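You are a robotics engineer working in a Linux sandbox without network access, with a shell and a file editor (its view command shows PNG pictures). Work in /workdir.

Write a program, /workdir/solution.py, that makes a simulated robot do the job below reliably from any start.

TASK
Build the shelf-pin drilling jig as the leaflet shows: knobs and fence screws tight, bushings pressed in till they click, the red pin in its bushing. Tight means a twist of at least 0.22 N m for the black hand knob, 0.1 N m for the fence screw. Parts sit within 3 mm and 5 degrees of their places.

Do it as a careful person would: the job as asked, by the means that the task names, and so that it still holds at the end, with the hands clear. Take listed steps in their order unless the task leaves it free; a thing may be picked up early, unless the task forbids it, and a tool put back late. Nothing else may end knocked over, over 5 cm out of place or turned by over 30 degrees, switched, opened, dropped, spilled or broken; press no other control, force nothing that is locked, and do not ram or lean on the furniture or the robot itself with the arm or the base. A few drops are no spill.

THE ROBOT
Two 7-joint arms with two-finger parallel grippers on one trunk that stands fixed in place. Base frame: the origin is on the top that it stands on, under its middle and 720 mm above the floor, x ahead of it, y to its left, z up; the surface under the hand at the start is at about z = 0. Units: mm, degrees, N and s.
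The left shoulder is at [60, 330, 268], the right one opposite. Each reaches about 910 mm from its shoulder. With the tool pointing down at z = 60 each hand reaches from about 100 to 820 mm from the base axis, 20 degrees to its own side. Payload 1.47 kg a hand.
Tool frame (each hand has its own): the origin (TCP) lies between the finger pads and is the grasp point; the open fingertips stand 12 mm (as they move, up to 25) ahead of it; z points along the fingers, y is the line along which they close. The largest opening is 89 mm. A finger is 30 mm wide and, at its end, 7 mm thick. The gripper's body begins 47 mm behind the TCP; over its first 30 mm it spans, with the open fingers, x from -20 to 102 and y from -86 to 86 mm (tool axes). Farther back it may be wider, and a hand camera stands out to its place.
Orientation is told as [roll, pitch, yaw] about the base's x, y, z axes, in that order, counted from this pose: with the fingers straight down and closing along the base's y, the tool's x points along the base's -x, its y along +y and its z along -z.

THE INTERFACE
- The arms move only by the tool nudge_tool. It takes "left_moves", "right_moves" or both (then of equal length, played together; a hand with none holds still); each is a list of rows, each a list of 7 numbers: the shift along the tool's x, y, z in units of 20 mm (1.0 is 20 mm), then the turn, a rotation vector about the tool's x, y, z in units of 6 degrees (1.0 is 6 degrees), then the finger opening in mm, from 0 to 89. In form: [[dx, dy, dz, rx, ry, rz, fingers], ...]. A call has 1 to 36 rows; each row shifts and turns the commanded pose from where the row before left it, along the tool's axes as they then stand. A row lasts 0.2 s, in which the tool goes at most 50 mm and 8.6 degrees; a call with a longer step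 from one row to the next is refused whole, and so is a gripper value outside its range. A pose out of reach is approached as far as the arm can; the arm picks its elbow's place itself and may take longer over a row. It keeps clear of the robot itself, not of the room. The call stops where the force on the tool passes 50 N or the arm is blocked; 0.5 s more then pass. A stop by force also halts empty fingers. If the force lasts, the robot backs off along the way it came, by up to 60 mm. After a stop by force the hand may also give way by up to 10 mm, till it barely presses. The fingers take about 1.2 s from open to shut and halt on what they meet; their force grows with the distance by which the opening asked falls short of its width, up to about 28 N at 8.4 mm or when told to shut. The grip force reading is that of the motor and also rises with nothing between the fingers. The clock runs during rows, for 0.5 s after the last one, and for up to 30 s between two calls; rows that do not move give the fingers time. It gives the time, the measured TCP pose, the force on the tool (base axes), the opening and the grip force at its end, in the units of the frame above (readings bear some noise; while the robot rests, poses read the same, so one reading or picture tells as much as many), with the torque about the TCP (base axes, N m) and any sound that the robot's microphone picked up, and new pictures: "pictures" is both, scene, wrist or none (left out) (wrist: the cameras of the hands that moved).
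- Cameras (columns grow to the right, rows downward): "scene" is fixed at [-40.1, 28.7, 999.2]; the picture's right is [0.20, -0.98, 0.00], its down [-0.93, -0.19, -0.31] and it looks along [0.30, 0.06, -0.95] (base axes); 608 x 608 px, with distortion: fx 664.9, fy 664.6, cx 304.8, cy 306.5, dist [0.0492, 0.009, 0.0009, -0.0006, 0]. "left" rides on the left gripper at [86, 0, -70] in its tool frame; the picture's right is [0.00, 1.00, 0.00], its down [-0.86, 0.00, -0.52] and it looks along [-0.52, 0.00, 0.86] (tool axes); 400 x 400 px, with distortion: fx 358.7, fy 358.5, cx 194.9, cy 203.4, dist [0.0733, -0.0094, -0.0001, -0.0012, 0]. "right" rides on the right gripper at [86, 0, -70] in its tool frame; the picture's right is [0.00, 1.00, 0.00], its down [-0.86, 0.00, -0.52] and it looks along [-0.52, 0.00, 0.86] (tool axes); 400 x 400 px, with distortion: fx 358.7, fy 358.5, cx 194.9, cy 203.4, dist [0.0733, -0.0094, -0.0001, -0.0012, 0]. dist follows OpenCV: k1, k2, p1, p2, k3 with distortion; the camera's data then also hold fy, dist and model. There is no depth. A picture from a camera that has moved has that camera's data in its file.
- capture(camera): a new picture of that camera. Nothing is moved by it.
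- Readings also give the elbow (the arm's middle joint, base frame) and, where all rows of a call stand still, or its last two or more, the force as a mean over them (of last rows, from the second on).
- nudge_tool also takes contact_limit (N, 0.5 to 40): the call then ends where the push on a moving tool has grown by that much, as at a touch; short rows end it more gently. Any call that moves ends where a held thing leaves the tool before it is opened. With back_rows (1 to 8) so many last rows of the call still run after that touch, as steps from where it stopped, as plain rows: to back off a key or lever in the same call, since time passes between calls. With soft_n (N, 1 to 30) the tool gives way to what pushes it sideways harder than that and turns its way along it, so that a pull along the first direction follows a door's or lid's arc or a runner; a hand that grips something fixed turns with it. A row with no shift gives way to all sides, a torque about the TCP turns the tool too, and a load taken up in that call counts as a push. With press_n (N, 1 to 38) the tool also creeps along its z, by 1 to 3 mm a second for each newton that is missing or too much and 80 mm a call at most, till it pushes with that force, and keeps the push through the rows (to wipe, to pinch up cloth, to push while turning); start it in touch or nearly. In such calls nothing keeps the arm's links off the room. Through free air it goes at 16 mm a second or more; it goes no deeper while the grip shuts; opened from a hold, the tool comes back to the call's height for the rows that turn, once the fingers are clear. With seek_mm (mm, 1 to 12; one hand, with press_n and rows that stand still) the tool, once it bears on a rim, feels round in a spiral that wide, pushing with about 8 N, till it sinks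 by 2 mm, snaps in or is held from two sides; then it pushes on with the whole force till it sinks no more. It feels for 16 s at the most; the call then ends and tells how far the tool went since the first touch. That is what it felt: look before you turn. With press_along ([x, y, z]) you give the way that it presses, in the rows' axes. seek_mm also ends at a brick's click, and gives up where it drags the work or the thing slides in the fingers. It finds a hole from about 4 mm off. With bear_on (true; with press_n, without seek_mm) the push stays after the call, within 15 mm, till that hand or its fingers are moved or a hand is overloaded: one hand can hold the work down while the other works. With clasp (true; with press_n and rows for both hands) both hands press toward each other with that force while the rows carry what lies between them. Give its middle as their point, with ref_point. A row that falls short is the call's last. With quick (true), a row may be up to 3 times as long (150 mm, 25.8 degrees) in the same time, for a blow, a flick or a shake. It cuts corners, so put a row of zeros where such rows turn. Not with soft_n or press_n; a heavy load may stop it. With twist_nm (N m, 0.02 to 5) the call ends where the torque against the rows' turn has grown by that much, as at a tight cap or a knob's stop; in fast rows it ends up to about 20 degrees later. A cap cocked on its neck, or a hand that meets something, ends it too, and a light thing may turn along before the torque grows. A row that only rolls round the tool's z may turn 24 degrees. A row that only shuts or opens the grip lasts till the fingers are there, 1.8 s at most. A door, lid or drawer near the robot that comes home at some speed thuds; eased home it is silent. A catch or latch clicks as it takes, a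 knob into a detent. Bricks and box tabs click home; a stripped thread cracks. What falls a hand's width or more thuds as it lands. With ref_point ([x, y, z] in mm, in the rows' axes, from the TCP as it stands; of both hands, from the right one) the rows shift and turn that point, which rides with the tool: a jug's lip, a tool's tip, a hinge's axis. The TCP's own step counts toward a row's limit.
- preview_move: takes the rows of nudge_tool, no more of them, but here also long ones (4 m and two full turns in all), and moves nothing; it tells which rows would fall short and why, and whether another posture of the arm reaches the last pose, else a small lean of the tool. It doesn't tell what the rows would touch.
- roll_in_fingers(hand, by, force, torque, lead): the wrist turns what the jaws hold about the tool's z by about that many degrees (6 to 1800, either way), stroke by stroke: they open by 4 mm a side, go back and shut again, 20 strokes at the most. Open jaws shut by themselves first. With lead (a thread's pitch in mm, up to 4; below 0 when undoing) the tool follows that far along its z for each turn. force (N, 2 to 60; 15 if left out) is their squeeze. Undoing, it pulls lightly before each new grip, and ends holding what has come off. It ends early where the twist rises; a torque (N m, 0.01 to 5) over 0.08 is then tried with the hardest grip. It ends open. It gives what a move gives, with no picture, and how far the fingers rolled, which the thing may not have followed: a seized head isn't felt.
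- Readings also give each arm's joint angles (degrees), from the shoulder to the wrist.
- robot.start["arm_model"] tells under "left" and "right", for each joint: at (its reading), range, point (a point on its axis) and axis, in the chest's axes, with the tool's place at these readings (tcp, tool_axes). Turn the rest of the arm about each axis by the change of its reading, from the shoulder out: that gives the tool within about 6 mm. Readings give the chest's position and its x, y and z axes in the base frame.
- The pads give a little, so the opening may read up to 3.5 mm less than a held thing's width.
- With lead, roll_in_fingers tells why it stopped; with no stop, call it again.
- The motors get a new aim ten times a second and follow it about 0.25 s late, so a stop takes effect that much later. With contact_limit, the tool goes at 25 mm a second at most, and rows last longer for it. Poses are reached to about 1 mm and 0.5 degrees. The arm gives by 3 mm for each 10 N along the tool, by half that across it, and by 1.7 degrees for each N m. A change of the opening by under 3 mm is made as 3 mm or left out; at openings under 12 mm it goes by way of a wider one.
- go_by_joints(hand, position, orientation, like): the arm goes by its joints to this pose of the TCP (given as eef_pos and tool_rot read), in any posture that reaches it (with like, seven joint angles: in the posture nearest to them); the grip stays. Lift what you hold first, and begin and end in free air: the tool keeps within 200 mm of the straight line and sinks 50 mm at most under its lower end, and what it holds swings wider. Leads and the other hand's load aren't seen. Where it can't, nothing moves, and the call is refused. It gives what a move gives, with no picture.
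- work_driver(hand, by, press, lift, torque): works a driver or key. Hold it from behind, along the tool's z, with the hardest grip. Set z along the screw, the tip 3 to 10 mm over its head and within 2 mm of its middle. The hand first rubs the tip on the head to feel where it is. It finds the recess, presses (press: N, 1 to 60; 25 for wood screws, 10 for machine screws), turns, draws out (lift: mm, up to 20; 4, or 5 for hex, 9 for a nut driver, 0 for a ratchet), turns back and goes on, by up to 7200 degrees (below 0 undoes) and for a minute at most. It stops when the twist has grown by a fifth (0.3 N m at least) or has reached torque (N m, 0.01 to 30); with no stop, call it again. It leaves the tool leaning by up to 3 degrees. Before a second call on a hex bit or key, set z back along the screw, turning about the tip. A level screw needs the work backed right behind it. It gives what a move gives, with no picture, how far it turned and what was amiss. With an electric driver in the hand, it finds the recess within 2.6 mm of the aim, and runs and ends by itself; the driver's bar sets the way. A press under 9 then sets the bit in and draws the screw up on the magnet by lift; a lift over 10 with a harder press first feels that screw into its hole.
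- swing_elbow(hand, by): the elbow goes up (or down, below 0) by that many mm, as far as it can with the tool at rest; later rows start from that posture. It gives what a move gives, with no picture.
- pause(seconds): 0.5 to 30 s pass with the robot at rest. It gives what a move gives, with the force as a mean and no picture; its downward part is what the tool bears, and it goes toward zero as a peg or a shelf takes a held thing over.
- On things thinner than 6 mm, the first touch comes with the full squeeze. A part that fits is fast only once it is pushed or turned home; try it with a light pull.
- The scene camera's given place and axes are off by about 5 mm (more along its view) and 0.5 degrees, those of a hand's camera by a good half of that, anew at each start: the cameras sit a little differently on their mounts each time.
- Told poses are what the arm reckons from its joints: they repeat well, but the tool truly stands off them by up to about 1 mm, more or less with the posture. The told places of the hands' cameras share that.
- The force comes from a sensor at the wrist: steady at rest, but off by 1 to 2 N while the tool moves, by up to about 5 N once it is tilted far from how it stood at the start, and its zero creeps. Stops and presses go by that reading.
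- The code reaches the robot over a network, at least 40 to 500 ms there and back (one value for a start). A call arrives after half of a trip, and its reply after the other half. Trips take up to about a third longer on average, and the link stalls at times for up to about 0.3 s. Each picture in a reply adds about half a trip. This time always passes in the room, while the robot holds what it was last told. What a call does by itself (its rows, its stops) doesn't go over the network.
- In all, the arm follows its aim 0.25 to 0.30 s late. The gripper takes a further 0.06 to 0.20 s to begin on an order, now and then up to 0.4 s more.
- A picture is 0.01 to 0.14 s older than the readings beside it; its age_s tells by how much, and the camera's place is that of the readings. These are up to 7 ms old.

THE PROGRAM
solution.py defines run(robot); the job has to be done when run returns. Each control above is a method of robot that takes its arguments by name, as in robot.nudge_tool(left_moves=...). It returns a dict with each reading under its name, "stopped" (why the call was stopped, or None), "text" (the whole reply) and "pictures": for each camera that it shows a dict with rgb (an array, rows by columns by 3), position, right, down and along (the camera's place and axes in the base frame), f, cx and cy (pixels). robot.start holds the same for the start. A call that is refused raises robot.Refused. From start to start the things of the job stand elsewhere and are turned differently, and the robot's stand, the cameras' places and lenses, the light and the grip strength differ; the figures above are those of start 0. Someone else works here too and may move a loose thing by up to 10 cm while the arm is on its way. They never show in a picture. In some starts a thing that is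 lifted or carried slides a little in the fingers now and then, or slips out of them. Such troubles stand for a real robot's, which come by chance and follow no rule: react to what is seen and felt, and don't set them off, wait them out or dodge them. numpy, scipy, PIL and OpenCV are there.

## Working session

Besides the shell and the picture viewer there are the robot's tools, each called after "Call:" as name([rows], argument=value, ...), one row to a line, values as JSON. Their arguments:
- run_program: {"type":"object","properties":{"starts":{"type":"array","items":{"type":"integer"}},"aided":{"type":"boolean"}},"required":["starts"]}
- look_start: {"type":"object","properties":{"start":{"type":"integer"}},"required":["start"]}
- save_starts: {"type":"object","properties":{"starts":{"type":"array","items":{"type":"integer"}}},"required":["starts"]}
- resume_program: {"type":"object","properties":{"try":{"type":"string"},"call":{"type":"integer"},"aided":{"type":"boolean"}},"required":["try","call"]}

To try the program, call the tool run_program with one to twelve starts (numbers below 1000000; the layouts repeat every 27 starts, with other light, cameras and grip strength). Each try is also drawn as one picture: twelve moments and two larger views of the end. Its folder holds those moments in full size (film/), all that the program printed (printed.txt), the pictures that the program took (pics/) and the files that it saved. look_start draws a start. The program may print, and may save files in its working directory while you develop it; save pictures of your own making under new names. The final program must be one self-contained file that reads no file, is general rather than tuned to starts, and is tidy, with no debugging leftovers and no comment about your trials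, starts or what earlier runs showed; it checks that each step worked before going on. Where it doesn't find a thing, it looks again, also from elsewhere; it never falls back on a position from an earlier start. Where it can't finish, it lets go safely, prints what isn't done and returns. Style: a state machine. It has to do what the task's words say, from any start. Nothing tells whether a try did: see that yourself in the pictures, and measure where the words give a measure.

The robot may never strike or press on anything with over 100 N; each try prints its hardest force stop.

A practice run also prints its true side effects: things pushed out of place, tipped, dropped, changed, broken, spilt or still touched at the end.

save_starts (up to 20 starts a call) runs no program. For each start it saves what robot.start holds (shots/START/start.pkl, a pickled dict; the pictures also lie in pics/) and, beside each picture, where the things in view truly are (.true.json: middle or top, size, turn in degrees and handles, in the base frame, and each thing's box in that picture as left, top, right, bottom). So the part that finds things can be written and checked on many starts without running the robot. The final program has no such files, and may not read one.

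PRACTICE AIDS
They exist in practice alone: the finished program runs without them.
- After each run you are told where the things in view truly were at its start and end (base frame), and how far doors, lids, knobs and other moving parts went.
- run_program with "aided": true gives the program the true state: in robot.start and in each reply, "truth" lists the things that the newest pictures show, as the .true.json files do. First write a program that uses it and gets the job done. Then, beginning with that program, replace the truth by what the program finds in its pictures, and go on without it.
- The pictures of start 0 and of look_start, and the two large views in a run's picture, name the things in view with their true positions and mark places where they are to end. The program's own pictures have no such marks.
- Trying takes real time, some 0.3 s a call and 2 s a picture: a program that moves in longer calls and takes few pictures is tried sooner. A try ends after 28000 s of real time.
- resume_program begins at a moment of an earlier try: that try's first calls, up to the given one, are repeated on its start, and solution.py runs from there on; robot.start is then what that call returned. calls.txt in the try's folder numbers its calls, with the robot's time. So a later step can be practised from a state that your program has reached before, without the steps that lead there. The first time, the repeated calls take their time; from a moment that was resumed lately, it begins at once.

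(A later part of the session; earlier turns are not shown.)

```bash
cd /workdir && sed -n 1,440p src/f_build.py
```

```text
# ---------------------------------------------------------------- the job

# Where a part belongs on the jig. rim: the height of its top as its foot meets the stud or the hole.
# mark: the outline of what receives it, with that outline's height.
Seat = namedtuple("Seat", "kind x y rim top mark")
SPACER_SEATS = [Seat(SPACER, BAR_X, y, STUD_TOP + 20, SPACER_TOP, None) for y in STUD_YS]
BAR_SEAT = Seat(BAR, BAR_X, 0, STUD_TOP + 18, BAR_TOP, None)
WASHER_SEATS = [Seat(WASHER, BAR_X, y, STUD_TOP + 2, WASHER_TOP, None) for y in STUD_YS]
KNOB_SEATS = [Seat(KNOB, BAR_X, y, STUD_TOP + 22.5, KNOB_TOP, None) for y in STUD_YS]
BUSHING_SEATS = [Seat(BUSHING, BAR_X, y, BAR_TOP + 25, BUSHING_TOP, (holes(6.2, [0]), BAR_TOP)) for y in BUSHING_YS]
PIN_SEAT = Seat(PIN, BAR_X, BUSHING_YS[-1], BUSHING_TOP + 47, PIN_TOP, (BUSHING.outlines, BUSHING_TOP))
FENCE_SEAT = Seat(FENCE, FENCE_X, 0, BASE_TOP + 20, FENCE_TOP, None)
SCREW_SEATS = [Seat(SCREW, FENCE_X, y, FENCE_TOP + 34, LOOSE_SCREW_TOP, (holes(3.3, [0]), FENCE_TOP)) for y in SCREW_YS]

# The places, round the one aimed at, at which a part is tried on its seat.
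PECKS = [np.zeros(2)] + [spot((0, 0, angle + 30 * ring), 1.2 * ring, 0) for ring in (1, 1.75) for angle in range(0, 360, 60)]
LOOKOUTS = [(330, 180), (380, 60), (280, 290), (450, 180)]
COLUMNS = [part for shoulder in SHOULDERS.values() for part in post(shoulder, 400, 75, 400)]
HANDOVER = np.array([290, 0, 240])
HALF_TURNS = np.arange(-720, 361, 180)
ATTEMPTS = 5


def plan_pushes(start, goal, tray, posts):
    """First pushes, best first, that lead a flat washer between the posts (x, y, radius) to the goal.

    Gives the end of each push, and how far to the side of the washer the shut fingers go behind it.
    """
    nodes = np.array([start, goal, *(spot(tray, x, y) for x in range(-36, 13, 6) for y in range(-63, 64, 7))])
    margins = (PARTS_TRAY.size[:2] - abs((nodes - tray[:2]) @ turn(tray[2])[:2, :2])).min(1)
    ways = nodes - nodes[:, None]
    lengths = np.linalg.norm(ways, axis=2, keepdims=True) + 1e-9
    ahead, aside = (np.einsum("ijk,ipk->ijp", axis / lengths, posts[:, :2] - nodes[:, None])
                    for axis in (ways, ways[..., ::-1] * (-1, 1)))
    washer = np.where(ahead > 0, np.hypot(np.maximum(ahead - lengths, 0), aside) - WASHER.size[0], np.inf)
    beyond = np.maximum(0, np.maximum(-35 - ahead, ahead - lengths + 8))
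    sides = (0, 4, -4, 8, -8)
    rooms = np.array([(np.minimum(washer, np.hypot(beyond, np.maximum(0, abs(aside - side) - 15))) - posts[:, 2])
                      .min(2).clip(1e-3, 6) - abs(side) / 1e5 for side in sides])
    lengths = lengths[..., 0]
    costs = np.where((lengths > 1) & (margins > 3 + lengths / 14), 1 + lengths / 200 + 3 / rooms.max(0), np.inf)
    rest = np.where(np.arange(len(nodes)) == 1, 0, np.inf)
    for _ in range(5):
        rest = np.minimum(rest, (costs + rest).min(1))
    totals = costs[0] + rest
    return [(nodes[k], sides[rooms[:, 0, k].argmax()]) for k in np.argsort(totals)[:30] if totals[k] < 30]


class Builder:
    """What is known about the bench, and the steps of the job."""

    def __init__(self, robot):
        self.robot, self.left, self.right = robot, Hand(robot, "left"), Hand(robot, "right")
        self.jig, self.bench, self.seated, self.things, self.leaflet = None, None, [], [], []
        self.doubted, self.surveys, self.troubles = [], 0, []
        self.wanted, self.unchecked, self.stand = None, None, None

    # ------------------------------------------------------------ knowing where things are

    def pose_of(self, seat):
        return np.array([*spot(self.jig, seat.x, seat.y), self.jig[2], seat.top])

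    @property
    def trays(self):
        return [thing for thing in self.things if thing.kind in (BUSHING_TRAY, PARTS_TRAY)]

    @property
    def tray(self):
        for thing in self.things:
            if thing.kind is PARTS_TRAY:
                return thing
        raise Trouble("the parts tray is not in sight")

    @property
    def pegs(self):
        return [spot(thing.pose, *peg) for thing in self.things if thing.kind is PARTS_TRAY for peg in PEGS]

    @property
    def free_spot(self):
        return spot(self.bench, -140, -60)

    def floor_at(self, place):
        """The height of the table, the base or the tray under this place."""
        low = np.array([[*place[:2], 1]])
        return max([0] + [thing.pose[3] for thing in (Thing(BASE, self.jig), *self.trays) if clearance(low, thing.blocks) < 0])

    def jig_blocks(self, jig):
        """The studs and the seated parts of a jig with this pose."""
        parts = [Thing(seat.kind, (*spot(jig, seat.x, seat.y), jig[2], seat.top)) for seat in self.seated]
        studs = [post(spot(jig, BAR_X, y), STUD_TOP, 4, STUD_TOP - BASE_TOP) for y in STUD_YS]
        return [block for blocks in studs + [part.blocks for part in parts] for block in blocks]

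    def obstacles(self, but=()):
        blocks = COLUMNS + self.leaflet + [part for thing in self.things if thing not in but for part in thing.blocks]
        if self.jig is not None:
            blocks += Thing(BASE, self.jig).blocks + self.jig_blocks(self.jig)
        return blocks + [part for peg in self.pegs for part in post(peg, PEG_TOP, PEG_RADIUS, PEG_TOP)]

    def fit_jig(self, view, jig, reach, blocks=()):
        """The pose of the jig, measured by its base and the parts on it, and the share of their edges that shows."""
        parts = [outline._replace(points=outline.points + (seat.x, seat.y, seat.top - BASE_TOP))
                 for seat in self.seated if seat.kind in (BAR, BUSHING, FENCE) for outline in seat.kind.outlines]
        blocks = [*self.jig_blocks(jig), *blocks]
        whole, share = fit([view], BASE_CLOSE_UP + parts, jig, reach, blocks, (1, 1, 1, 0))
        base, own_share = fit([view], BASE_CLOSE_UP, whole, 2, blocks, (1, 1, 1, 0))
        return base if own_share > 0.7 and apart(base, whole) < 2 else whole, share

    def spot_jig(self, view, centre, half):
        """The pose of the jig, if this view shows it anywhere round this place."""
        if BAR_SEAT not in self.seated:
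            return next((base.pose for base in find(BASE, [view], centre, half) if base.score > 0.4), None)
        guesses = find_board(BASE.size, "not table", [view], centre, half, BASE_TOP)[:3]
        fits = [self.fit_jig(view, (*spot(guess, x, y), *guess[2:]), 6)
                for guess, _ in guesses for x in (-6, 6) for y in range(-30, 31, 10)]
        return next((pose for pose, share in sorted(fits, key=lambda pair: -pair[1]) if share > 0.55), None)

    def look_from(self, hand, place, height, yaw=ALONG):
        self.travel(hand, (*place[:2], height), yaw)
        view = hand.look()
        view.blocks += self.leaflet
        return view

    def find_jig(self):
        """Finds the base, looking from one place after another."""
        self.use(self.left, WIDE)
        for lookout in LOOKOUTS:
            view = self.look_from(self.left, lookout, HIGH)
            jig = self.spot_jig(view, lookout, (170, 260))
            if jig is not None:
                self.jig, self.bench = jig, jig if self.bench is None else self.bench
                self.things = self.things or find(BAR, [view], spot(jig, 130, 0), 130, least=0.3)[:1]
                return
        raise Trouble("the base is not in sight")

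    def calibrate(self, hand):
        """Learns how the camera sits from views all round the base, and the fingertips' height by touch."""
        self.use(hand, WIDE)
        middle = spot(self.jig, 30, 0)
        low, high = hand.yaw_range(middle)
        yaws = [yaw for yaw in range(90, -451, -90) if low - 5 < yaw < high + 5]
        views = [self.look_from(hand, middle, 130, yaw) for yaw in yaws]
        views += [self.look_from(hand, middle - 50 * turn(yaw)[:2, 0], 250, yaw) for yaw in yaws[::-1] if yaw % 180 == 0]
        bars = [(BAR.outlines, thing.pose) for thing in self.things if thing.kind is BAR]
        correction, _ = fit_mount(views, [(BASE_CLOSE_UP, self.jig), *bars])
        for view in views:
            view.remount(correction)
        pose, share = fit(views, BASE_CLOSE_UP, self.jig, 10, free=(1, 1, 1, 0))
        if share < 0.7:
            raise Trouble("the views of the base do not agree")
        self.jig = pose
        hand.calibrate(views, correction)
        hand.opening = 24
        self.travel(hand, (*spot(self.jig, -23, 0), BASE_TOP + 33), ALONG)
        hand.slide(BASE_TOP + 18, 0.7, 2.5)
        excess = hand.tcp[2] - fingertips(hand.width) - BASE_TOP
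        if abs(excess) > 2.5:
            raise Trouble("the base is not felt")
        hand.shift_readings((0, 0, excess))
        hand.slide(LOW, 30)

    def survey(self):
        """Looks over the bench and notes all that is not yet on the jig; each time from other places."""
        shift = spot((0, 0, 130 * self.surveys), 35 * (self.surveys > 0), 0)
        sights = []
        for hand, places, nearer in ((self.left, [(30, 340), (80, 420), (130, 340), (130, 130), (60, 130)], [(-70, 110)]),
                                     (self.right, [(110, -190), (10, -220)], [(-70, -150)])):
            self.use(hand, WIDE)
            sights.append([self.look_from(hand, spot(self.bench, *place) + shift, HIGH)
                           for place in places + nearer * (self.surveys > 0)])
        self.surveys += 1
        left, middle, right, everywhere = sights[0][:3], sights[0][3:5], sights[1][:2], sum(sights, [])
        self.leaflet = self.leaflet or find_leaflet(left + middle, spot(self.bench, 250, 0), (100, 160))
        for view in everywhere:
            view.blocks += COLUMNS + self.leaflet + self.jig_blocks(self.jig)
        self.things = self.trays
        for kind, count, views, centre, half in (
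                (BUSHING_TRAY, 1, left, (30, 280), 80), (PARTS_TRAY, 1, right, (30, -280), 80),
                (BAR, 1, middle, (60, 0), (210, 160)), (FENCE, 1, middle, (60, 0), (210, 160)),
                (SPACER, 2, left + middle, (90, 170), (240, 320)), (KNOB, 2, left + middle, (90, 170), (240, 320)),
                (BUSHING, 6, left + middle, (50, 170), (200, 320)), (PIN, 1, right, (30, -250), 170),
                (WASHER, 2, right, (30, -250), 170), (SCREW, 2, right, (30, -250), 170),
                (DRIVER, 1, right, (110, -260), 150)):
            count -= sum(known.kind is kind for known in (*self.things, *self.seated, self.unchecked) if known)
            if count > 0:
                found = self.sift(find(kind, views, spot(self.bench, *centre), half, self.pegs, 0.4))
                if sum(not self.is_doubted(thing) for thing in found) < count or kind is self.wanted is not WASHER:
                    found = self.search_bench(kind, everywhere, found, count)
                self.things += found[:count]

    def search_bench(self, kind, views, found, count):
        """Adds to the things found in their usual places those that stand elsewhere or have fallen."""
        region = spot(self.bench, 30, 0), (240, 450)
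        found = self.sift(found + find(kind, views, *region, self.pegs, 0.4))
        strays = self.sift(find_fallen(kind, views, *region, self.floor_at)) if kind.body else []
        lying = [thing for thing in strays if thing.tilt][:max(1, count - len(found))]
        return self.sift((found + lying if kind is WASHER else lying + found) + strays)

    def sift(self, things):
        """The things without doubles and without those that would reach into something; the doubted ones last."""
        solids = [box(other.pose, other.kind.size) for other in (Thing(BASE, self.jig), *self.things) if not other.is_round]
        solids += self.jig_blocks(self.jig)
        pegs = [block for peg in self.pegs for block in post(peg, 40, PEG_RADIUS, 40)]
        kept = []
        for thing in sorted(things, key=self.is_doubted):
            room = clearance(thing.point(1)[None], solids + pegs * (thing.kind.size != WASHER.size))
            if room >= (0 if thing.is_round else 5) and all(apart(thing.middle, other.middle) > 16 for other in kept):
                kept.append(thing)
        return kept

    def is_doubted(self, thing):
        return any(apart(thing.middle, other.middle) < 6 and (thing.tilt > 0) == (other.tilt > 0) for other in self.doubted)

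    def sight_jig(self, hand, seat, height=LOW):
        """Goes over the seat and measures the jig from there; gives the view."""
        self.use(hand)
        for _ in range(3):
            pose = self.pose_of(seat)
            view = self.look_from(hand, pose, height, pose[2] + ALONG)
            jig, share = self.fit_jig(view, self.jig, 5, self.load_in(hand, view).blocks if hand.load else [])
            if share < 0.6:
                jig = self.spot_jig(self.look_from(hand, spot(self.jig, 0, 60), HIGH), self.jig[:2], 130)
            self.jig = self.jig if jig is None else jig
            if share >= 0.6 and apart(self.pose_of(seat), pose) < 4:
                return view
        raise Trouble("the jig is not where it was")

    @staticmethod
    def load_in(hand, view):
        """The held thing, where it is thought to be in this view."""
        x, y, top = view.tcp + view.tool @ hand.load.offset
        return Thing(hand.load.kind, (x, y, bearing((0, 0), -view.tool[:2, 0]) + hand.load.skew, top))

    def is_seen_on(self, hand, seat, proud):
        """Looks, from two heights if need be, whether the part is on its seat or stands this proud of it."""
        for height in (LOW, LOW + 40):
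            view = self.sight_jig(hand, seat, height)
            expected = Thing(seat.kind, self.pose_of(seat) + (0, 0, 0, proud))
            seen = expected.measured([view], 2, self.jig_blocks(self.jig))
            if seen.share > 0.4 and apart(seen.pose, expected.pose) < 2:
                return True
        return False

    # ------------------------------------------------------------ moving about

    def use(self, hand, opening=None):
        """Gets the other hand out of this one's way."""
        self.park(self.right if hand is self.left else self.left)
        if opening and not hand.load:
            hand.opening = opening

    def park(self, hand):
        if np.linalg.norm(hand.aim - PARKS[hand.side]) > 10:
            self.travel(hand, PARKS[hand.side], ALONG)
            if abs(hand.joints[2]) > 30:
                hand.take_posture(PARKED_JOINTS[hand.side])

    def travel(self, hand, place, yaw):
        """Goes up, across and down, by the first route that keeps clear of all tall things."""
        if apart(hand.aim, place) < 8 and abs(hand.yaw - yaw) < 6:
            hand.move((place, yaw))
            return
        tall = [part for part in self.obstacles() if part.origin[2] + part.high[2] > PIN_TOP + 5]
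        routes = []
        for level in (LOW, HIGH):
            first, last = max(level, hand.aim[2]), max(level, place[2])
            routes.append([((*hand.aim[:2], max(first, last)), hand.yaw), ((*place[:2], max(first, last)), yaw)])
            if self.jig is not None:
                pivot = spot(self.jig, 30, 0)
                turns = np.clip((hand.yaw, yaw), *hand.yaw_range(pivot))
                routes.append([((*hand.aim[:2], first), hand.yaw), ((*pivot, first), turns[0]),
                               ((*pivot, last), turns[1]), ((*place[:2], last), yaw)])
        routes = [route for route in routes if all(hand.reaches(at) for at, _ in route)] or routes

        def room(route):
            steps = hand.line(route, 30, 15)[len(hand.line(route[:1], 30, 15)) - 1:]
            return min(15, *(clearance(hand.shape(*step)[::3], tall) for step in steps))

        route = routes[0] if room(routes[0]) >= 15 else max(routes, key=lambda route: round(room(route) / 3))
        hand.move(*route, (place, yaw))

    # ------------------------------------------------------------ taking things

    def next_thing(self, kind):
        """The thing of this kind to take next. Washers on pegs come first, then the one nearest the tray's corner."""
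        choice = [thing for thing in self.things if thing.kind.size == kind.size]
        if not choice:
            raise Trouble(f"no {kind.name} is in sight")
        if kind is WASHER:
            corner = self.corner(self.right)
            choice.sort(key=lambda washer: (washer.pose[3] != PEG_TOP, apart(washer.pose, corner)))
        return choice[0]

    def hand_for(self, kind):
        """The hand that holds a thing, else the nearer one, unless its arm cannot fold so far."""
        for hand in (self.left, self.right):
            if hand.load:
                return hand
        reaches = {hand: apart(self.next_thing(kind).pose, SHOULDERS[hand.side]) for hand in (self.left, self.right)}
        swaps = sum(isinstance(trouble, OutOfReach) for trouble in self.troubles) + (min(reaches.values()) < 188)
        return sorted(reaches, key=reaches.get)[int(swaps % 2)]

    def roomiest_yaw(self, hand, places, yaws, opening, but):
        """The yaw at which the hand has most room with its TCP at these places, and that room."""
        low, high = hand.yaw_range(places[0])
        tips = places[0][2] - fingertips(opening)
        blocks = [part for part in self.obstacles(but)
                  if part.origin[2] + part.high[2] > tips and clearance(np.array(places), [part]) < 200]
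        rooms = {yaw: min(9, *(clearance(hand.shape(place, turn(yaw) @ DOWN, opening), blocks) for place in places))
                 for yaw in [yaw for yaw in yaws if low < yaw < high] or yaws}
        yaw = max(rooms, key=lambda yaw: rooms[yaw] - abs(yaw - ALONG) / 150)
        return yaw, rooms[yaw]

    def grip_pose(self, hand, thing):
        """The place of the TCP and the yaw at which the thing is to be gripped."""
        x, y, heading, top = thing.pose
        place = np.array([x, y, top - thing.kind.bite + fingertips(2 * thing.kind.size[0])])
        if not thing.is_round:
            return place, heading + ALONG
        yaws = heading + HALF_TURNS if thing.kind is LEANING_WASHER or thing.tilt else range(-450, 91, 10)
        return place, self.roomiest_yaw(hand, [place], yaws, hand.opening, [thing])[0]

    def revise(self, thing, found):
        """Replaces what was known of a thing by what a close look has found."""
        self.things.remove(thing)
        if not found:
            self.doubted.append(thing)
            raise Trouble(f"the {thing.kind.name} is not where it was")
        self.things.insert(0, found[0])
        return found[0]

    def look_closely(self, hand, place, poses):
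        """Views over a place from a list of (height, yaw)."""
        views = []
        for height, yaw in poses:
            views.append(self.look_from(hand, place, height, yaw))
            if len(views) == 1 and apart(place, SHOULDERS[hand.side]) < 215:
                hand.swing_out()
        return views

    def examine(self, hand, kind):
        """Brings the hand over a thing of this kind and measures it from there."""
        thing = self.next_thing(kind)
        if thing.tilt and thing.is_round:
            thing = self.examine_fallen(hand, thing)
        if thing.tilt:
            return thing
        _, yaw = self.grip_pose(hand, thing)
        for _ in range(3):
            top = thing.pose[3]
            views = self.look_closely(hand, thing.pose, [(max(LOW, top + 110), yaw), (top + 75, yaw)])
            if kind is WASHER:
                tray = self.tray.measured(views, 3)
                self.tray.pose = tray.pose if tray.share > 0.6 else self.tray.pose
            if kind is DRIVER or thing.is_round:
                found = find(kind, views, thing.pose[:2], 15, self.pegs, 0.42, [thing])
            else:
                found = [seen for seen in [thing.measured(views, 6)] if seen.share > 0.55]
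            before, thing = thing, self.revise(thing, found)
            earlier, (_, yaw) = yaw, self.grip_pose(hand, thing)
            if apart(thing.pose, before.pose) < 10 and abs(yaw - earlier) < 25:
                break
        if kind is FENCE and fit(views, FENCE.outlines[1:], thing.pose, 2)[1] < 0.15:
            thing = self.revise(thing, [fallen(FENCE, *thing.middle, thing.pose[2], 90)])
        return thing

    def fetch(self, hand, kind):
        """Finds a thing of this kind and takes it."""
        self.use(hand, 2 * kind.size[0] + (26 if kind is DRIVER else 11))
        if abs(hand.joints[2]) > 80:
            self.park(hand)
        if kind is WASHER:
            return self.fetch_washer(hand)
        thing = self.examine(hand, kind)
        if thing.tilt:
            return self.take_fallen(hand, thing)
        return self.take(hand, thing, *self.grip_pose(hand, thing))

    def get(self, seat):
        """Gives a hand that holds this seat's part upright."""
        self.wanted = seat.kind
        for _ in range(8):
            hand = self.hand_for(seat.kind)
            if not hand.load:
                if not seat.kind.body:
                    self.use(hand, 60)
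                    self.sight_jig(hand, seat)
                self.fetch(hand, seat.kind)
            elif hand.load.tilt > 70:
                self.hand_over(hand)
            elif hand.load.tilt:
                self.set_down(hand)
            else:
                return hand
        raise Trouble(f"the {seat.kind.name} does not come upright")

    def take(self, hand, thing, place, yaw):
        """Grips a thing from above and lifts it clear."""
        kind = thing.kind
        if self.roomiest_yaw(hand, [place], [yaw], hand.opening, [thing, *self.trays])[1] < 2:
            hand.opening = 2 * kind.size[0] + 6
        self.pinch(hand, thing, place, yaw)
        if abs(hand.width - 2 * kind.size[0]) > 2.5:
            self.doubted.append(thing)
            raise Trouble(f"the fingers missed the {kind.name}")
        self.lift(hand, thing, 0)

    @staticmethod
    def pinch(hand, thing, place, yaw):
        hand.settle((*place[:2], thing.blocks[0].origin[2] + 10 + fingertips(hand.opening)), yaw)
        if hand.slide(place[2], 2, 3) and hand.slide(place[2], 1, 3) and hand.tcp[2] > place[2] + 2.5:
            raise Trouble(f"the fingers do not get round the {thing.kind.name}")
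        hand.grip(0)

    def lift(self, hand, thing, tilt):
        """Lifts the gripped thing, giving way sideways where it sticks."""
        kind, height = thing.kind, hand.aim[2]
        self.things.remove(thing)
        offset = hand.tool.T @ (thing.middle + (0, 0, kind.size[2] / 2) - hand.tcp) * (1, 0, 1)
        hand.load = Load(kind, float(hand.width), offset, thing.pose[2] - hand.yaw, hand.tcp, hand.yaw, tilt)
        for _ in range(6):
            if not hand.slide(height + (90 if kind is DRIVER else 25), 4, 12):
                return
            push = hand.reading("contact_force") * (1, 1, 0)
            hand.glide(hand.aim + push / max(np.linalg.norm(push), 1), 1)
        self.let_go(hand)
        raise Trouble(f"the {kind.name} does not come free")

    @staticmethod
    def let_go(hand, height=LOW):
        load, hand.load = hand.load, None
        hand.grip(min(WIDE, load.width + (26 if load.kind is DRIVER else 9)))
        hand.stand_up()
        hand.slide(hand.aim[2] + 20, 8)
        hand.slide(max(height, hand.aim[2]), 30)

    def put_back(self, hand):
        """Puts the load down where it came from."""
        load = hand.load
```

```bash
cd /workdir && sed -n 441,900p src/f_build.py
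```

```text
        self.travel(hand, load.origin + (0, 0, 90), load.yaw)
        hand.slide(load.origin[2] - 5, 2, 4)
        self.let_go(hand)

    # ------------------------------------------------------------ things that have fallen over

    def examine_fallen(self, hand, thing):
        """Measures a fallen round part from all sides on which the hand has room."""
        place, (low, high) = thing.middle + (0, 0, 115), hand.yaw_range(thing.middle)
        yaws = [yaw for yaw in np.linspace(high - 5, low + 55, 4)
                if self.roomiest_yaw(hand, [place], [yaw], hand.opening, [thing])[1] > 8]
        views = self.look_closely(hand, place, [(place[2], yaw) for yaw in yaws] or [(HIGH, ALONG)])
        for view in views:
            view.blocks += self.obstacles([thing])
        seen = fit_fallen(thing.kind, views, thing.middle, self.floor_at(thing.middle), 0.5)
        return self.revise(thing, [seen] * int(seen.score > 0.4))

    def take_fallen(self, hand, thing):
        """Grips a fallen part so that its top end stays free; where there is no room for that, grips it anyhow."""
        body, (low, high) = thing.kind.body, hand.yaw_range(thing.middle)
        yaws = [np.clip((low + high) / 2 + wrap(thing.pose[2] - (low + high) / 2, 360), low + 1, high - 1)]
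        if not body:
            point, width, yaws = thing.middle + 60 * thing.axes[:, 1] + (0, 0, 4), 20, [thing.pose[2] + ALONG]
        elif thing.tilt > 135:
            point, width, yaws = thing.point(body.free + 6), 2 * body.cylinders[-1][0], range(-450, 91, 10)
        elif thing.tilt > 70:
            point, width = thing.point(body.free + 15), 2 * body.cylinders[-1][0]
        else:
            point, width = thing.point(body.cylinders[0][2] / 2), 2 * thing.kind.size[0]
        grips = [self.rate_grip(hand, thing, point, yaws, width + spare) for spare in (11, 6)]
        is_neat = max(grips)[0] > 1
        if not is_neat:
            grips = [self.rate_grip(hand, thing, thing.middle + aside * turn(yaw)[:, 0], [yaw], self.girth(thing, yaw) + 6)
                     for yaw in np.arange(low + 1, high, 15) for aside in (0, -5, 5, -10, 10) if body] + grips
        _, hand.opening, yaw, place = max(grips)
        self.pinch(hand, thing, np.array(place), yaw)
        if hand.width < 3.5:
            self.doubted.append(thing)
            raise Trouble(f"the fingers missed the {thing.kind.name}")
        self.lift(hand, thing, thing.tilt if is_neat and abs(hand.width - width) < 3 else 1)

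    @staticmethod
    def girth(thing, yaw):
        """How wide the fingers must open for a fallen round part at this yaw."""
        return 2 * abs((np.vstack(thing.solids()) - thing.middle) @ turn(yaw)[:, 1]).max()

    def rate_grip(self, hand, thing, point, yaws, opening):
        """The room, the opening, the best yaw and the place for a grip that reaches a little below this point."""
        floor, tips = self.floor_at(thing.middle), fingertips(opening)
        place = np.array([*point[:2], max(point[2] - 6, floor + 1) + tips])
        yaw, room = self.roomiest_yaw(hand, [place], yaws, opening, [thing])
        return min(room, 4) - apart(point, thing.middle) / 200, opening, yaw, (*place[:2], max(point[2] - 6, floor - 0.5) + tips)

    def present(self, hand, place, sign, lean):
        """Brings the middle of the load to a place, with the fingers swung towards +y (sign 1) or -y."""
        load = hand.load
        yaw = -180 - 90 * sign if load.kind.body else -180
        axes = turn(sign * lean, "x") @ turn(yaw) @ DOWN
        place = place - axes @ (load.offset + (0, 0, load.kind.size[2] / 2))
        self.use(hand)
        self.travel(hand, place + (0, 0, 30), yaw)
        hand.swing(hand.aim, axes)
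        hand.swing(place, axes)

    def set_down(self, hand):
        """Puts a part down on the free spot, swung some way towards upright, and looks how it has come to rest."""
        self.present(hand, np.array([*self.free_spot, 40]), 1 if hand is self.left else -1, min(hand.load.tilt, 35))
        hand.slide(hand.aim[2] - 42, 1.5, 2.5)
        self.let_go(hand)
        self.survey()

    def hand_over(self, giver):
        """One hand holds a fallen part out sideways, and the other takes it by its top."""
        taker, sign, yaw = (self.right, -1, 0) if giver is self.left else (self.left, 1, -360)
        load, kind, lean = giver.load, giver.load.kind, min(giver.load.tilt, 90)
        width, height = 2 * kind.size[0], kind.size[2]
        ahead = fingertips(width) - (min(kind.bite, kind.body.free - 2) if kind.body else kind.bite)
        self.present(giver, HANDOVER, sign, lean)
        axes = turn(sign * (lean - load.tilt), "x") @ DOWN
        top = giver.tcp + giver.tool @ (load.offset + (0, 0, height / 2)) - axes[:, 2] * height / 2
        taker.opening = width + 11
        self.travel(taker, top - (ahead + 60) * axes[:, 2], yaw)
        taker.swing(taker.aim, axes)
        taker.swing(top - (ahead + 18) * axes[:, 2], axes)
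        taker.glide(top - ahead * axes[:, 2], 1.5, 4)
        taker.grip(0)
        if abs(taker.width - width) > 2.5:
            taker.grip(width + 11)
            taker.swing(taker.aim - 60 * axes[:, 2], axes)
            giver.load = load._replace(tilt=1)
            raise Trouble(f"the {kind.name} does not go from hand to hand")
        offset = np.array([0, 0, (top - taker.tcp) @ axes[:, 2]])
        origin = load.origin + turn(load.yaw) @ DOWN @ load.offset
        taker.load = Load(kind, width, offset, load.skew, np.array([*origin[:2], height + offset[2]]), load.yaw)
        self.let_go(giver)
        self.park(giver)
        taker.stand_up()
        if not kind.body:
            self.put_back(taker)
            self.things.insert(0, Thing(kind, (*origin[:2], load.yaw + load.skew, height)))

    # ------------------------------------------------------------ washers that are off their pegs

    def fetch_washer(self, hand):
        """A flat washer is too thin to pinch: it is pushed out over a corner of the tray and taken there."""
        for _ in range(12):
            hand.opening = 34
            washer = self.examine(hand, WASHER)
            if washer.pose[3] == PEG_TOP:
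                return self.take(hand, washer, *self.grip_pose(hand, washer))
            corner = self.corner(hand)
            inward, aside = turn(corner[2])[:2, :2].T @ (washer.pose[:2] - corner[:2])
            if washer.kind is LEANING_WASHER or washer.tilt:
                self.take(hand, washer, *self.grip_pose(hand, washer))
                self.lay_flat(hand, spot(corner, 18, 0))
            elif inward < 7.5 and abs(aside) < 4:
                return self.take(hand, washer, *self.corner_grip(hand, corner)[:2])
            else:
                self.push(hand, washer, spot(corner, 6, 0))
        raise Trouble("the washer does not get to the tray's corner")

    def corner(self, hand):
        """The roomier of the tray's corners by the pegs, with the heading that points into the tray."""
        pose, (width, length, _) = self.tray.pose, PARTS_TRAY.size
        corners = [(*spot(pose, -width, -sign * length), pose[2] + 45 * sign) for sign in (1, -1)]
        return max(corners, key=lambda corner: self.corner_grip(hand, corner)[2])

    def corner_grip(self, hand, corner):
        place = np.array([*spot(corner, -4.2, 0), PARTS_TRAY.size[2] - 3.3 + fingertips(24)])
        washers = [thing for thing in self.things if thing.kind.size == WASHER.size]
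        return place, *self.roomiest_yaw(hand, [place], corner[2] + HALF_TURNS, 34, [self.tray, *washers])

    def lay_flat(self, hand, place):
        """Puts down on the tray a washer that is held aslant."""
        top = PARTS_TRAY.size[2] + WASHER.size[2]
        self.travel(hand, (*place, top + 40), ALONG)
        hand.slide(top + 2 - hand.load.offset[2], 1, 1.5)
        self.let_go(hand, 0)
        self.things.insert(0, Thing(WASHER, (*place, 0, top)))

    def push(self, hand, washer, goal):
        """Pushes a flat washer one straight stretch towards the goal, with the side of the shut fingers."""
        others = [(*thing.pose[:2], thing.kind.size[0]) for thing in self.things if thing.is_round and thing is not washer]
        posts = np.array([(*peg, PEG_RADIUS) for peg in self.pegs] + others)
        height = PARTS_TRAY.size[2] + fingertips(0)
        if washer.pose[3] != PARTS_TRAY.size[2] + WASHER.size[2]:
            raise Trouble("the washer lies where it cannot be picked up")
        for end, side in plan_pushes(washer.pose[:2], goal, self.tray.pose, posts):
            heading = bearing(washer.pose, end)
            first, last = (np.array([*spot((*place[:2], heading), -behind, side), height])
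                           for place, behind in ((washer.pose, 23), (end, 19)))
            yaw, room = self.roomiest_yaw(hand, [first, last], heading + ALONG + HALF_TURNS, 0, [washer])
            if room > 1:
                break
        else:
            raise Trouble("there is no room to push the washer")
        hand.opening = 0
        hand.move((first + (0, 0, 50), yaw))
        hand.settle(first + (0, 0, 15), yaw)
        hand.slide(height - 2, 1, 2)
        if hand.tcp[2] > height + 1.5:
            raise Trouble("the fingers do not get behind the washer")
        for rise in (-0.4, 1, 1, 1):
            hand.slide(hand.aim[2] + rise, 1)
            if not hand.glide(hand.aim + (*(last - hand.tcp)[:2], 0), 2, 8):
                break
        washer.pose[:2] = spot((*hand.tcp[:2], heading), 19, -side)
        hand.glide(np.array([*spot((*hand.aim[:2], heading), -2, 0), height + 6]), 3)
        hand.slide(height + 50, 20)

    # ------------------------------------------------------------ putting things in place

    def carry_to(self, hand, seat):
        """Brings the held part over its seat; gives the pose at which it is to go down."""
        view = self.sight_jig(hand, seat)
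        expected = self.load_in(hand, view)
        seen = expected.measured([view], 3)
        if seen.share > 0.5:
            shift = view.tool.T @ (*(seen.pose - expected.pose)[:2], 0)
            shift[0] *= abs(shift[0]) > 1.8
            skew = hand.load.skew + seen.pose[2] - expected.pose[2]
            hand.load = hand.load._replace(offset=hand.load.offset + shift, skew=skew)
        pose = self.pose_of(seat)
        if seat.mark:
            outlines, height = seat.mark
            mark, share = fit([view], outlines, (*pose[:3], height), 2, expected.blocks)
            if share > 0.5 and apart(mark, pose) < 1.5:
                pose[:2] = mark[:2]
        return pose

    @staticmethod
    def insert(hand, pose, rim):
        """Feels the held thing past the rim, trying round about, and lowers it till it rests."""
        load = hand.load
        yaw = hand.yaw if Thing(load.kind, pose).is_round else pose[2] - load.skew
        offset = turn(yaw) @ DOWN @ load.offset
        is_plug = load.kind in (BUSHING, PIN, FENCE, SCREW)
        height = rim + 10
        for peck in PECKS[:2] if is_plug else PECKS:
            hand.settle(np.array([*(pose[:2] + peck), height]) - offset, yaw)
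            rests = hand.slide(max(rim - 6, pose[3] - 4) - offset[2], 0.8, 2.5)
            if rests and is_plug and hand.tcp[2] + offset[2] > pose[3] + 1:
                hand.seek()
            if not rests or pose[3] + 1.8 < hand.tcp[2] + offset[2] < rim - 2.2:
                rests = hand.slide(pose[3] - 5 - offset[2], 3, 5)
            top = hand.tcp[2] + offset[2]
            if not rests:
                raise Trouble(f"the seat of the {load.kind.name} is not felt")
            if top < max(rim - 5, pose[3] + 1.8):
                return top
            height = max(top, rim) + 3
            hand.slide(height - offset[2], 3)
        raise Trouble(f"the {load.kind.name} does not go in")

    def set_on(self, seat):
        """Sets a part on its seat, unless that is done and only the check is due; gives the hand that is there."""
        if seat is self.unchecked:
            return self.left
        hand = self.get(seat)
        pose = self.carry_to(hand, seat)
        self.insert(hand, pose + (0, 0, 0, 7.5 * (seat.kind is KNOB)), seat.rim)
        if seat.kind is KNOB:
            hand.slide(hand.aim[2] - 2.3, 1)
            hand.roll(240, 15, twist_nm=0.2)
        self.unchecked = seat
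        self.let_go(hand, 0 if seat.kind in (BUSHING, SCREW) else LOW)
        return hand

    def confirm(self, seat, is_there):
        self.unchecked = None
        if not is_there:
            raise Trouble(f"the {seat.kind.name} is not on its seat")
        self.seated.append(seat)

    def fit_part(self, seat):
        """Sets a part on its seat and sees that it is there. A knob is only started on its thread."""
        self.confirm(seat, self.is_seen_on(self.set_on(seat), seat, 6.5 * (seat.kind is KNOB)))

    def set_screw(self, seat):
        """Drops a screw into its hole and feels that it stands there."""
        self.confirm(seat, abs(self.press(self.set_on(seat), seat, 0)[0] - seat.top) < 2.5)

    def press(self, hand, seat, force):
        """Touches a part with the shut fingers, and presses on it; gives its height and whether it clicked."""
        self.use(hand)
        hand.opening = 0
        place = self.pose_of(seat)
        self.travel(hand, (*place[:2], seat.top + 14 + fingertips(0)), place[2] + ALONG)
        hand.grip(0)
        if hand.slide(seat.top - 5 + fingertips(0), 1, 3) and force:
            hand.slide(hand.aim[2] - 18, 1, force)
        felt = hand.tcp[2] - fingertips(0), hand.heard_click
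        hand.slide(LOW, 30)
        return felt

    def fit_bushing(self, seat):
        """Drops a bushing into its hole and presses it home till it clicks."""
        height, clicked = self.press(self.set_on(seat), seat, 36)
        if height > seat.top + 0.6 and not clicked:
            raise Trouble("the bushing did not click")
        self.confirm(seat, height > seat.top - 3)

    def tighten_knob(self, seat):
        """Runs a knob down and tightens it, while the other hand holds the jig by the guide bar."""
        hand, helper = (self.left, self.right) if seat.y > 0 else (self.right, self.left)
        self.use(helper, 54)
        hold = BAR_SEAT._replace(y=-np.sign(seat.y) * 80)
        self.sight_jig(helper, hold)
        x, y, heading, _ = self.pose_of(hold)
        yaw = heading + (ALONG if helper is self.left else ALONG - 180)
        self.travel(helper, (x, y, BAR_TOP + 35), yaw)
        helper.settle(np.array([x, y, BAR_TOP + 32]), yaw)
        if helper.slide(BAR_TOP - 14 + fingertips(36), 3, 5):
            raise Trouble("the fingers do not get round the guide bar")
        helper.grip(0)
        hand.opening = 45
        place = self.pose_of(seat)
        first = hand.yaw_range(place)[1] - 15
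        view = self.look_from(hand, place, LOW, first)
        knob = Thing(KNOB, place + (0, 0, 0, 7))
        jig, share = self.fit_jig(view, self.jig, 4, knob.blocks)
        if share > 0.5:
            place = spot(jig, seat.x, seat.y)
        hand.settle(np.array([*place[:2], KNOB_TOP + 40]), first)
        if hand.slide(KNOB_TOP + 15, 3, 5):
            raise Trouble("the fingers do not get round the knob")
        twist = self.screw_down(hand)
        hand.slide(LOW, 20)
        helper.grip(54)
        helper.slide(LOW, 20)
        self.park(helper)
        if twist < 0.27:
            raise Trouble("the knob is not tight")
        if abs(self.press(hand, seat, 0)[0] - KNOB_TOP) > 1.5:
            raise Trouble("the knob is not down")

    @staticmethod
    def screw_down(hand):
        """Turns the knob stroke by stroke till it is tight; gives the greatest twist."""
        first, height, snug, greatest = hand.yaw, hand.aim[2], False, 0
        for _ in range(18):
            slack = hand.twist
            hand.grip(0)
            if abs(hand.width - 2 * KNOB.size[0]) > 2.5:
                raise Trouble("the fingers missed the knob")
            if snug:
                while greatest < KNOB_TWIST and first - hand.yaw < 2 * LOBE:
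                    hand.roll(5, 5)
                    greatest = max(greatest, hand.twist - slack)
            else:
                hand.slide(height - 1, 1)
                hand.roll(5 * LOBE, twist_nm=0.1)
            snug = snug or bool(hand.reply["stopped"])
            hand.grip(45)
            if greatest > 0.27:
                break
            hand.slide(height, 2)
            hand.roll(-LOBE * np.floor((first + 10 - hand.yaw) / LOBE))
            first = hand.yaw
        return greatest

    # ------------------------------------------------------------ the driver

    def take_driver(self):
        if not self.right.load:
            self.fetch(self.right, DRIVER)
            self.stand = self.stand or self.right.load

    def sight_bit(self, view):
        """Takes the held driver to be where its bit is, which is in line with both ends of its panel."""
        hand = self.right
        pose = (*view.tcp[:2], *self.load_in(hand, view).pose[2:])
        (upper, one), (lower, other) = (fit([view], [end], pose, 4, free=(1, 1, 1, 0)) for end in DRIVER.outlines)
        if min(one, other) > 0.6:
            tip = lower + (lower - upper) * (DRIVER.size[2] - PANEL_FOOT) / (PANEL_FOOT - PANEL_TOP)
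            x, y, _ = view.tool.T @ ((*tip[:2], pose[3] - DRIVER.size[2]) - view.tcp)
            hand.load = hand.load._replace(offset=np.array([x, y, hand.load.offset[2]]))

    def drive_screw(self, seat):
        """Sets the bit on a screw and runs the driver till its clutch clicks."""
        hand = self.right
        self.take_driver()
        for peck in PECKS[:7]:
            self.sight_bit(self.sight_jig(hand, seat, HIGH - 20))
            pose = self.pose_of(seat)
            yaw = pose[2] + ALONG
            tip = turn(yaw) @ DOWN @ (hand.load.offset + (0, 0, DRIVER.size[2]))
            hand.settle(np.array([*(pose[:2] + 2 * peck), LOOSE_SCREW_TOP + 12]) - tip, yaw)
            hand.slide(FENCE_TOP - 3 - tip[2], 1, 3)
            hand.slide(hand.aim[2] + 7, 3)
            hand.note(self.robot.work_driver(hand=hand.side, by=3600, press=12, lift=4, torque=0.3), astray=True)
            done = hand.heard_click and hand.tcp[2] + tip[2] < SCREW_TOP - 1
            hand.slide(hand.aim[2] + 20, 4)
            if done:
                return
        raise Trouble("the screw is not tight")

    def stow_driver(self):
        """Puts the driver's bit back into the hole in the middle of its stand."""
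        hand, taken = self.right, self.stand
        self.take_driver()
        view = self.look_from(hand, taken.origin, HIGH - 20, taken.yaw)
        self.sight_bit(view)
        stand, share = fit([view], STAND_OUTLINES, (*taken.origin[:2], taken.yaw + taken.skew, STAND_TOP), 8,
                           self.load_in(hand, view).blocks, (1, 1, 1, 0))
        if share < 0.5:
            raise Trouble("the driver's stand is not where it was")
        pose = np.array([*stand[:2], taken.yaw + taken.skew, DRIVER_TOP])
        if self.insert(hand, pose, STAND_TOP + DRIVER.size[2]) > DRIVER_TOP + 25:
            raise Trouble("the driver does not go into its stand")
        self.let_go(hand, HIGH)
        self.things.append(Thing(DRIVER, pose))

    # ------------------------------------------------------------ the state machine

    def clear_hands(self):
        for hand in (self.right, self.left):
            self.park(hand)

    def free_hands(self):
        """Lifts the hands off the work; one that has a load keeps it."""
        for hand in (self.left, self.right):
            if not hand.load and hand.aim[2] < LOW - 5:
                hand.grip(min(WIDE, hand.width + 10))
            hand.stand_up()
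            if hand.aim[2] < LOW - 5:
                hand.slide(LOW, 10)

    def recover(self):
        """Frees the hands and, unless one of them has a load, looks round anew."""
        self.free_hands()
        if not (self.right.load and self.right.load.kind is DRIVER):
            self.clear_hands()
        if not (self.left.load or self.right.load):
            self.find_jig()
            if self.surveys:
                self.survey()

    def give_up(self):
        """Puts down what is held where it came from, and clears the hands."""
        self.free_hands()
        for hand in (self.left, self.right):
            if hand.load:
                self.put_back(hand)
        self.clear_hands()

    def states(self):
        """The states of the job in the leaflet's order, each with its action."""
        left, right = self.left, self.right
        states = {"clear the hands": self.clear_hands, "find the jig": self.find_jig,
                  "calibrate the left hand": partial(self.calibrate, left),
                  "calibrate the right hand": partial(self.calibrate, right), "survey the bench": self.survey}
        for name, action, seats in (
                ("fit spacer", self.fit_part, SPACER_SEATS), ("fit guide bar", self.fit_part, [BAR_SEAT]),
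                ("fit washer", self.fit_part, WASHER_SEATS), ("start knob", self.fit_part, KNOB_SEATS),
                ("tighten knob", self.tighten_knob, KNOB_SEATS[::-1]),
                ("press in bushing", self.fit_bushing, BUSHING_SEATS), ("fit pin", self.fit_part, [PIN_SEAT]),
                ("fit fence", self.fit_part, [FENCE_SEAT]), ("set screw", self.set_screw, SCREW_SEATS)):
            states.update({f"{name} {number}": partial(action, seat) for number, seat in enumerate(seats, 1)})
        states["take the driver"] = self.take_driver
        states.update({f"drive screw {n}": partial(self.drive_screw, seat) for n, seat in enumerate(SCREW_SEATS, 1)})
        return {**states, "put the driver back": self.stow_driver, "withdraw": self.clear_hands}


def run(robot):
    """Goes from state to state; a state that fails leads to "recover" and back, or to "give up"."""
    builder = Builder(robot)
    actions = builder.states()
    pending = list(actions)
    actions.update({"recover": builder.recover, "give up": builder.give_up})
    state = pending[0]
    while state != "end":
        try:
            actions[state]()
        except (Trouble, robot.Refused) as trouble:
            print(f"{state}: {trouble}")
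            builder.troubles.append(trouble)
            state = "end" if state == "give up" else "recover" if len(builder.troubles) < ATTEMPTS else "give up"
            continue
        if state == pending[0]:
            pending, builder.troubles = pending[1:], []
        state = "end" if state == "give up" or not pending else pending[0]
    print(f'Not done: "{pending[0]}" and all that follows it.' if pending else "The jig is built.")
```

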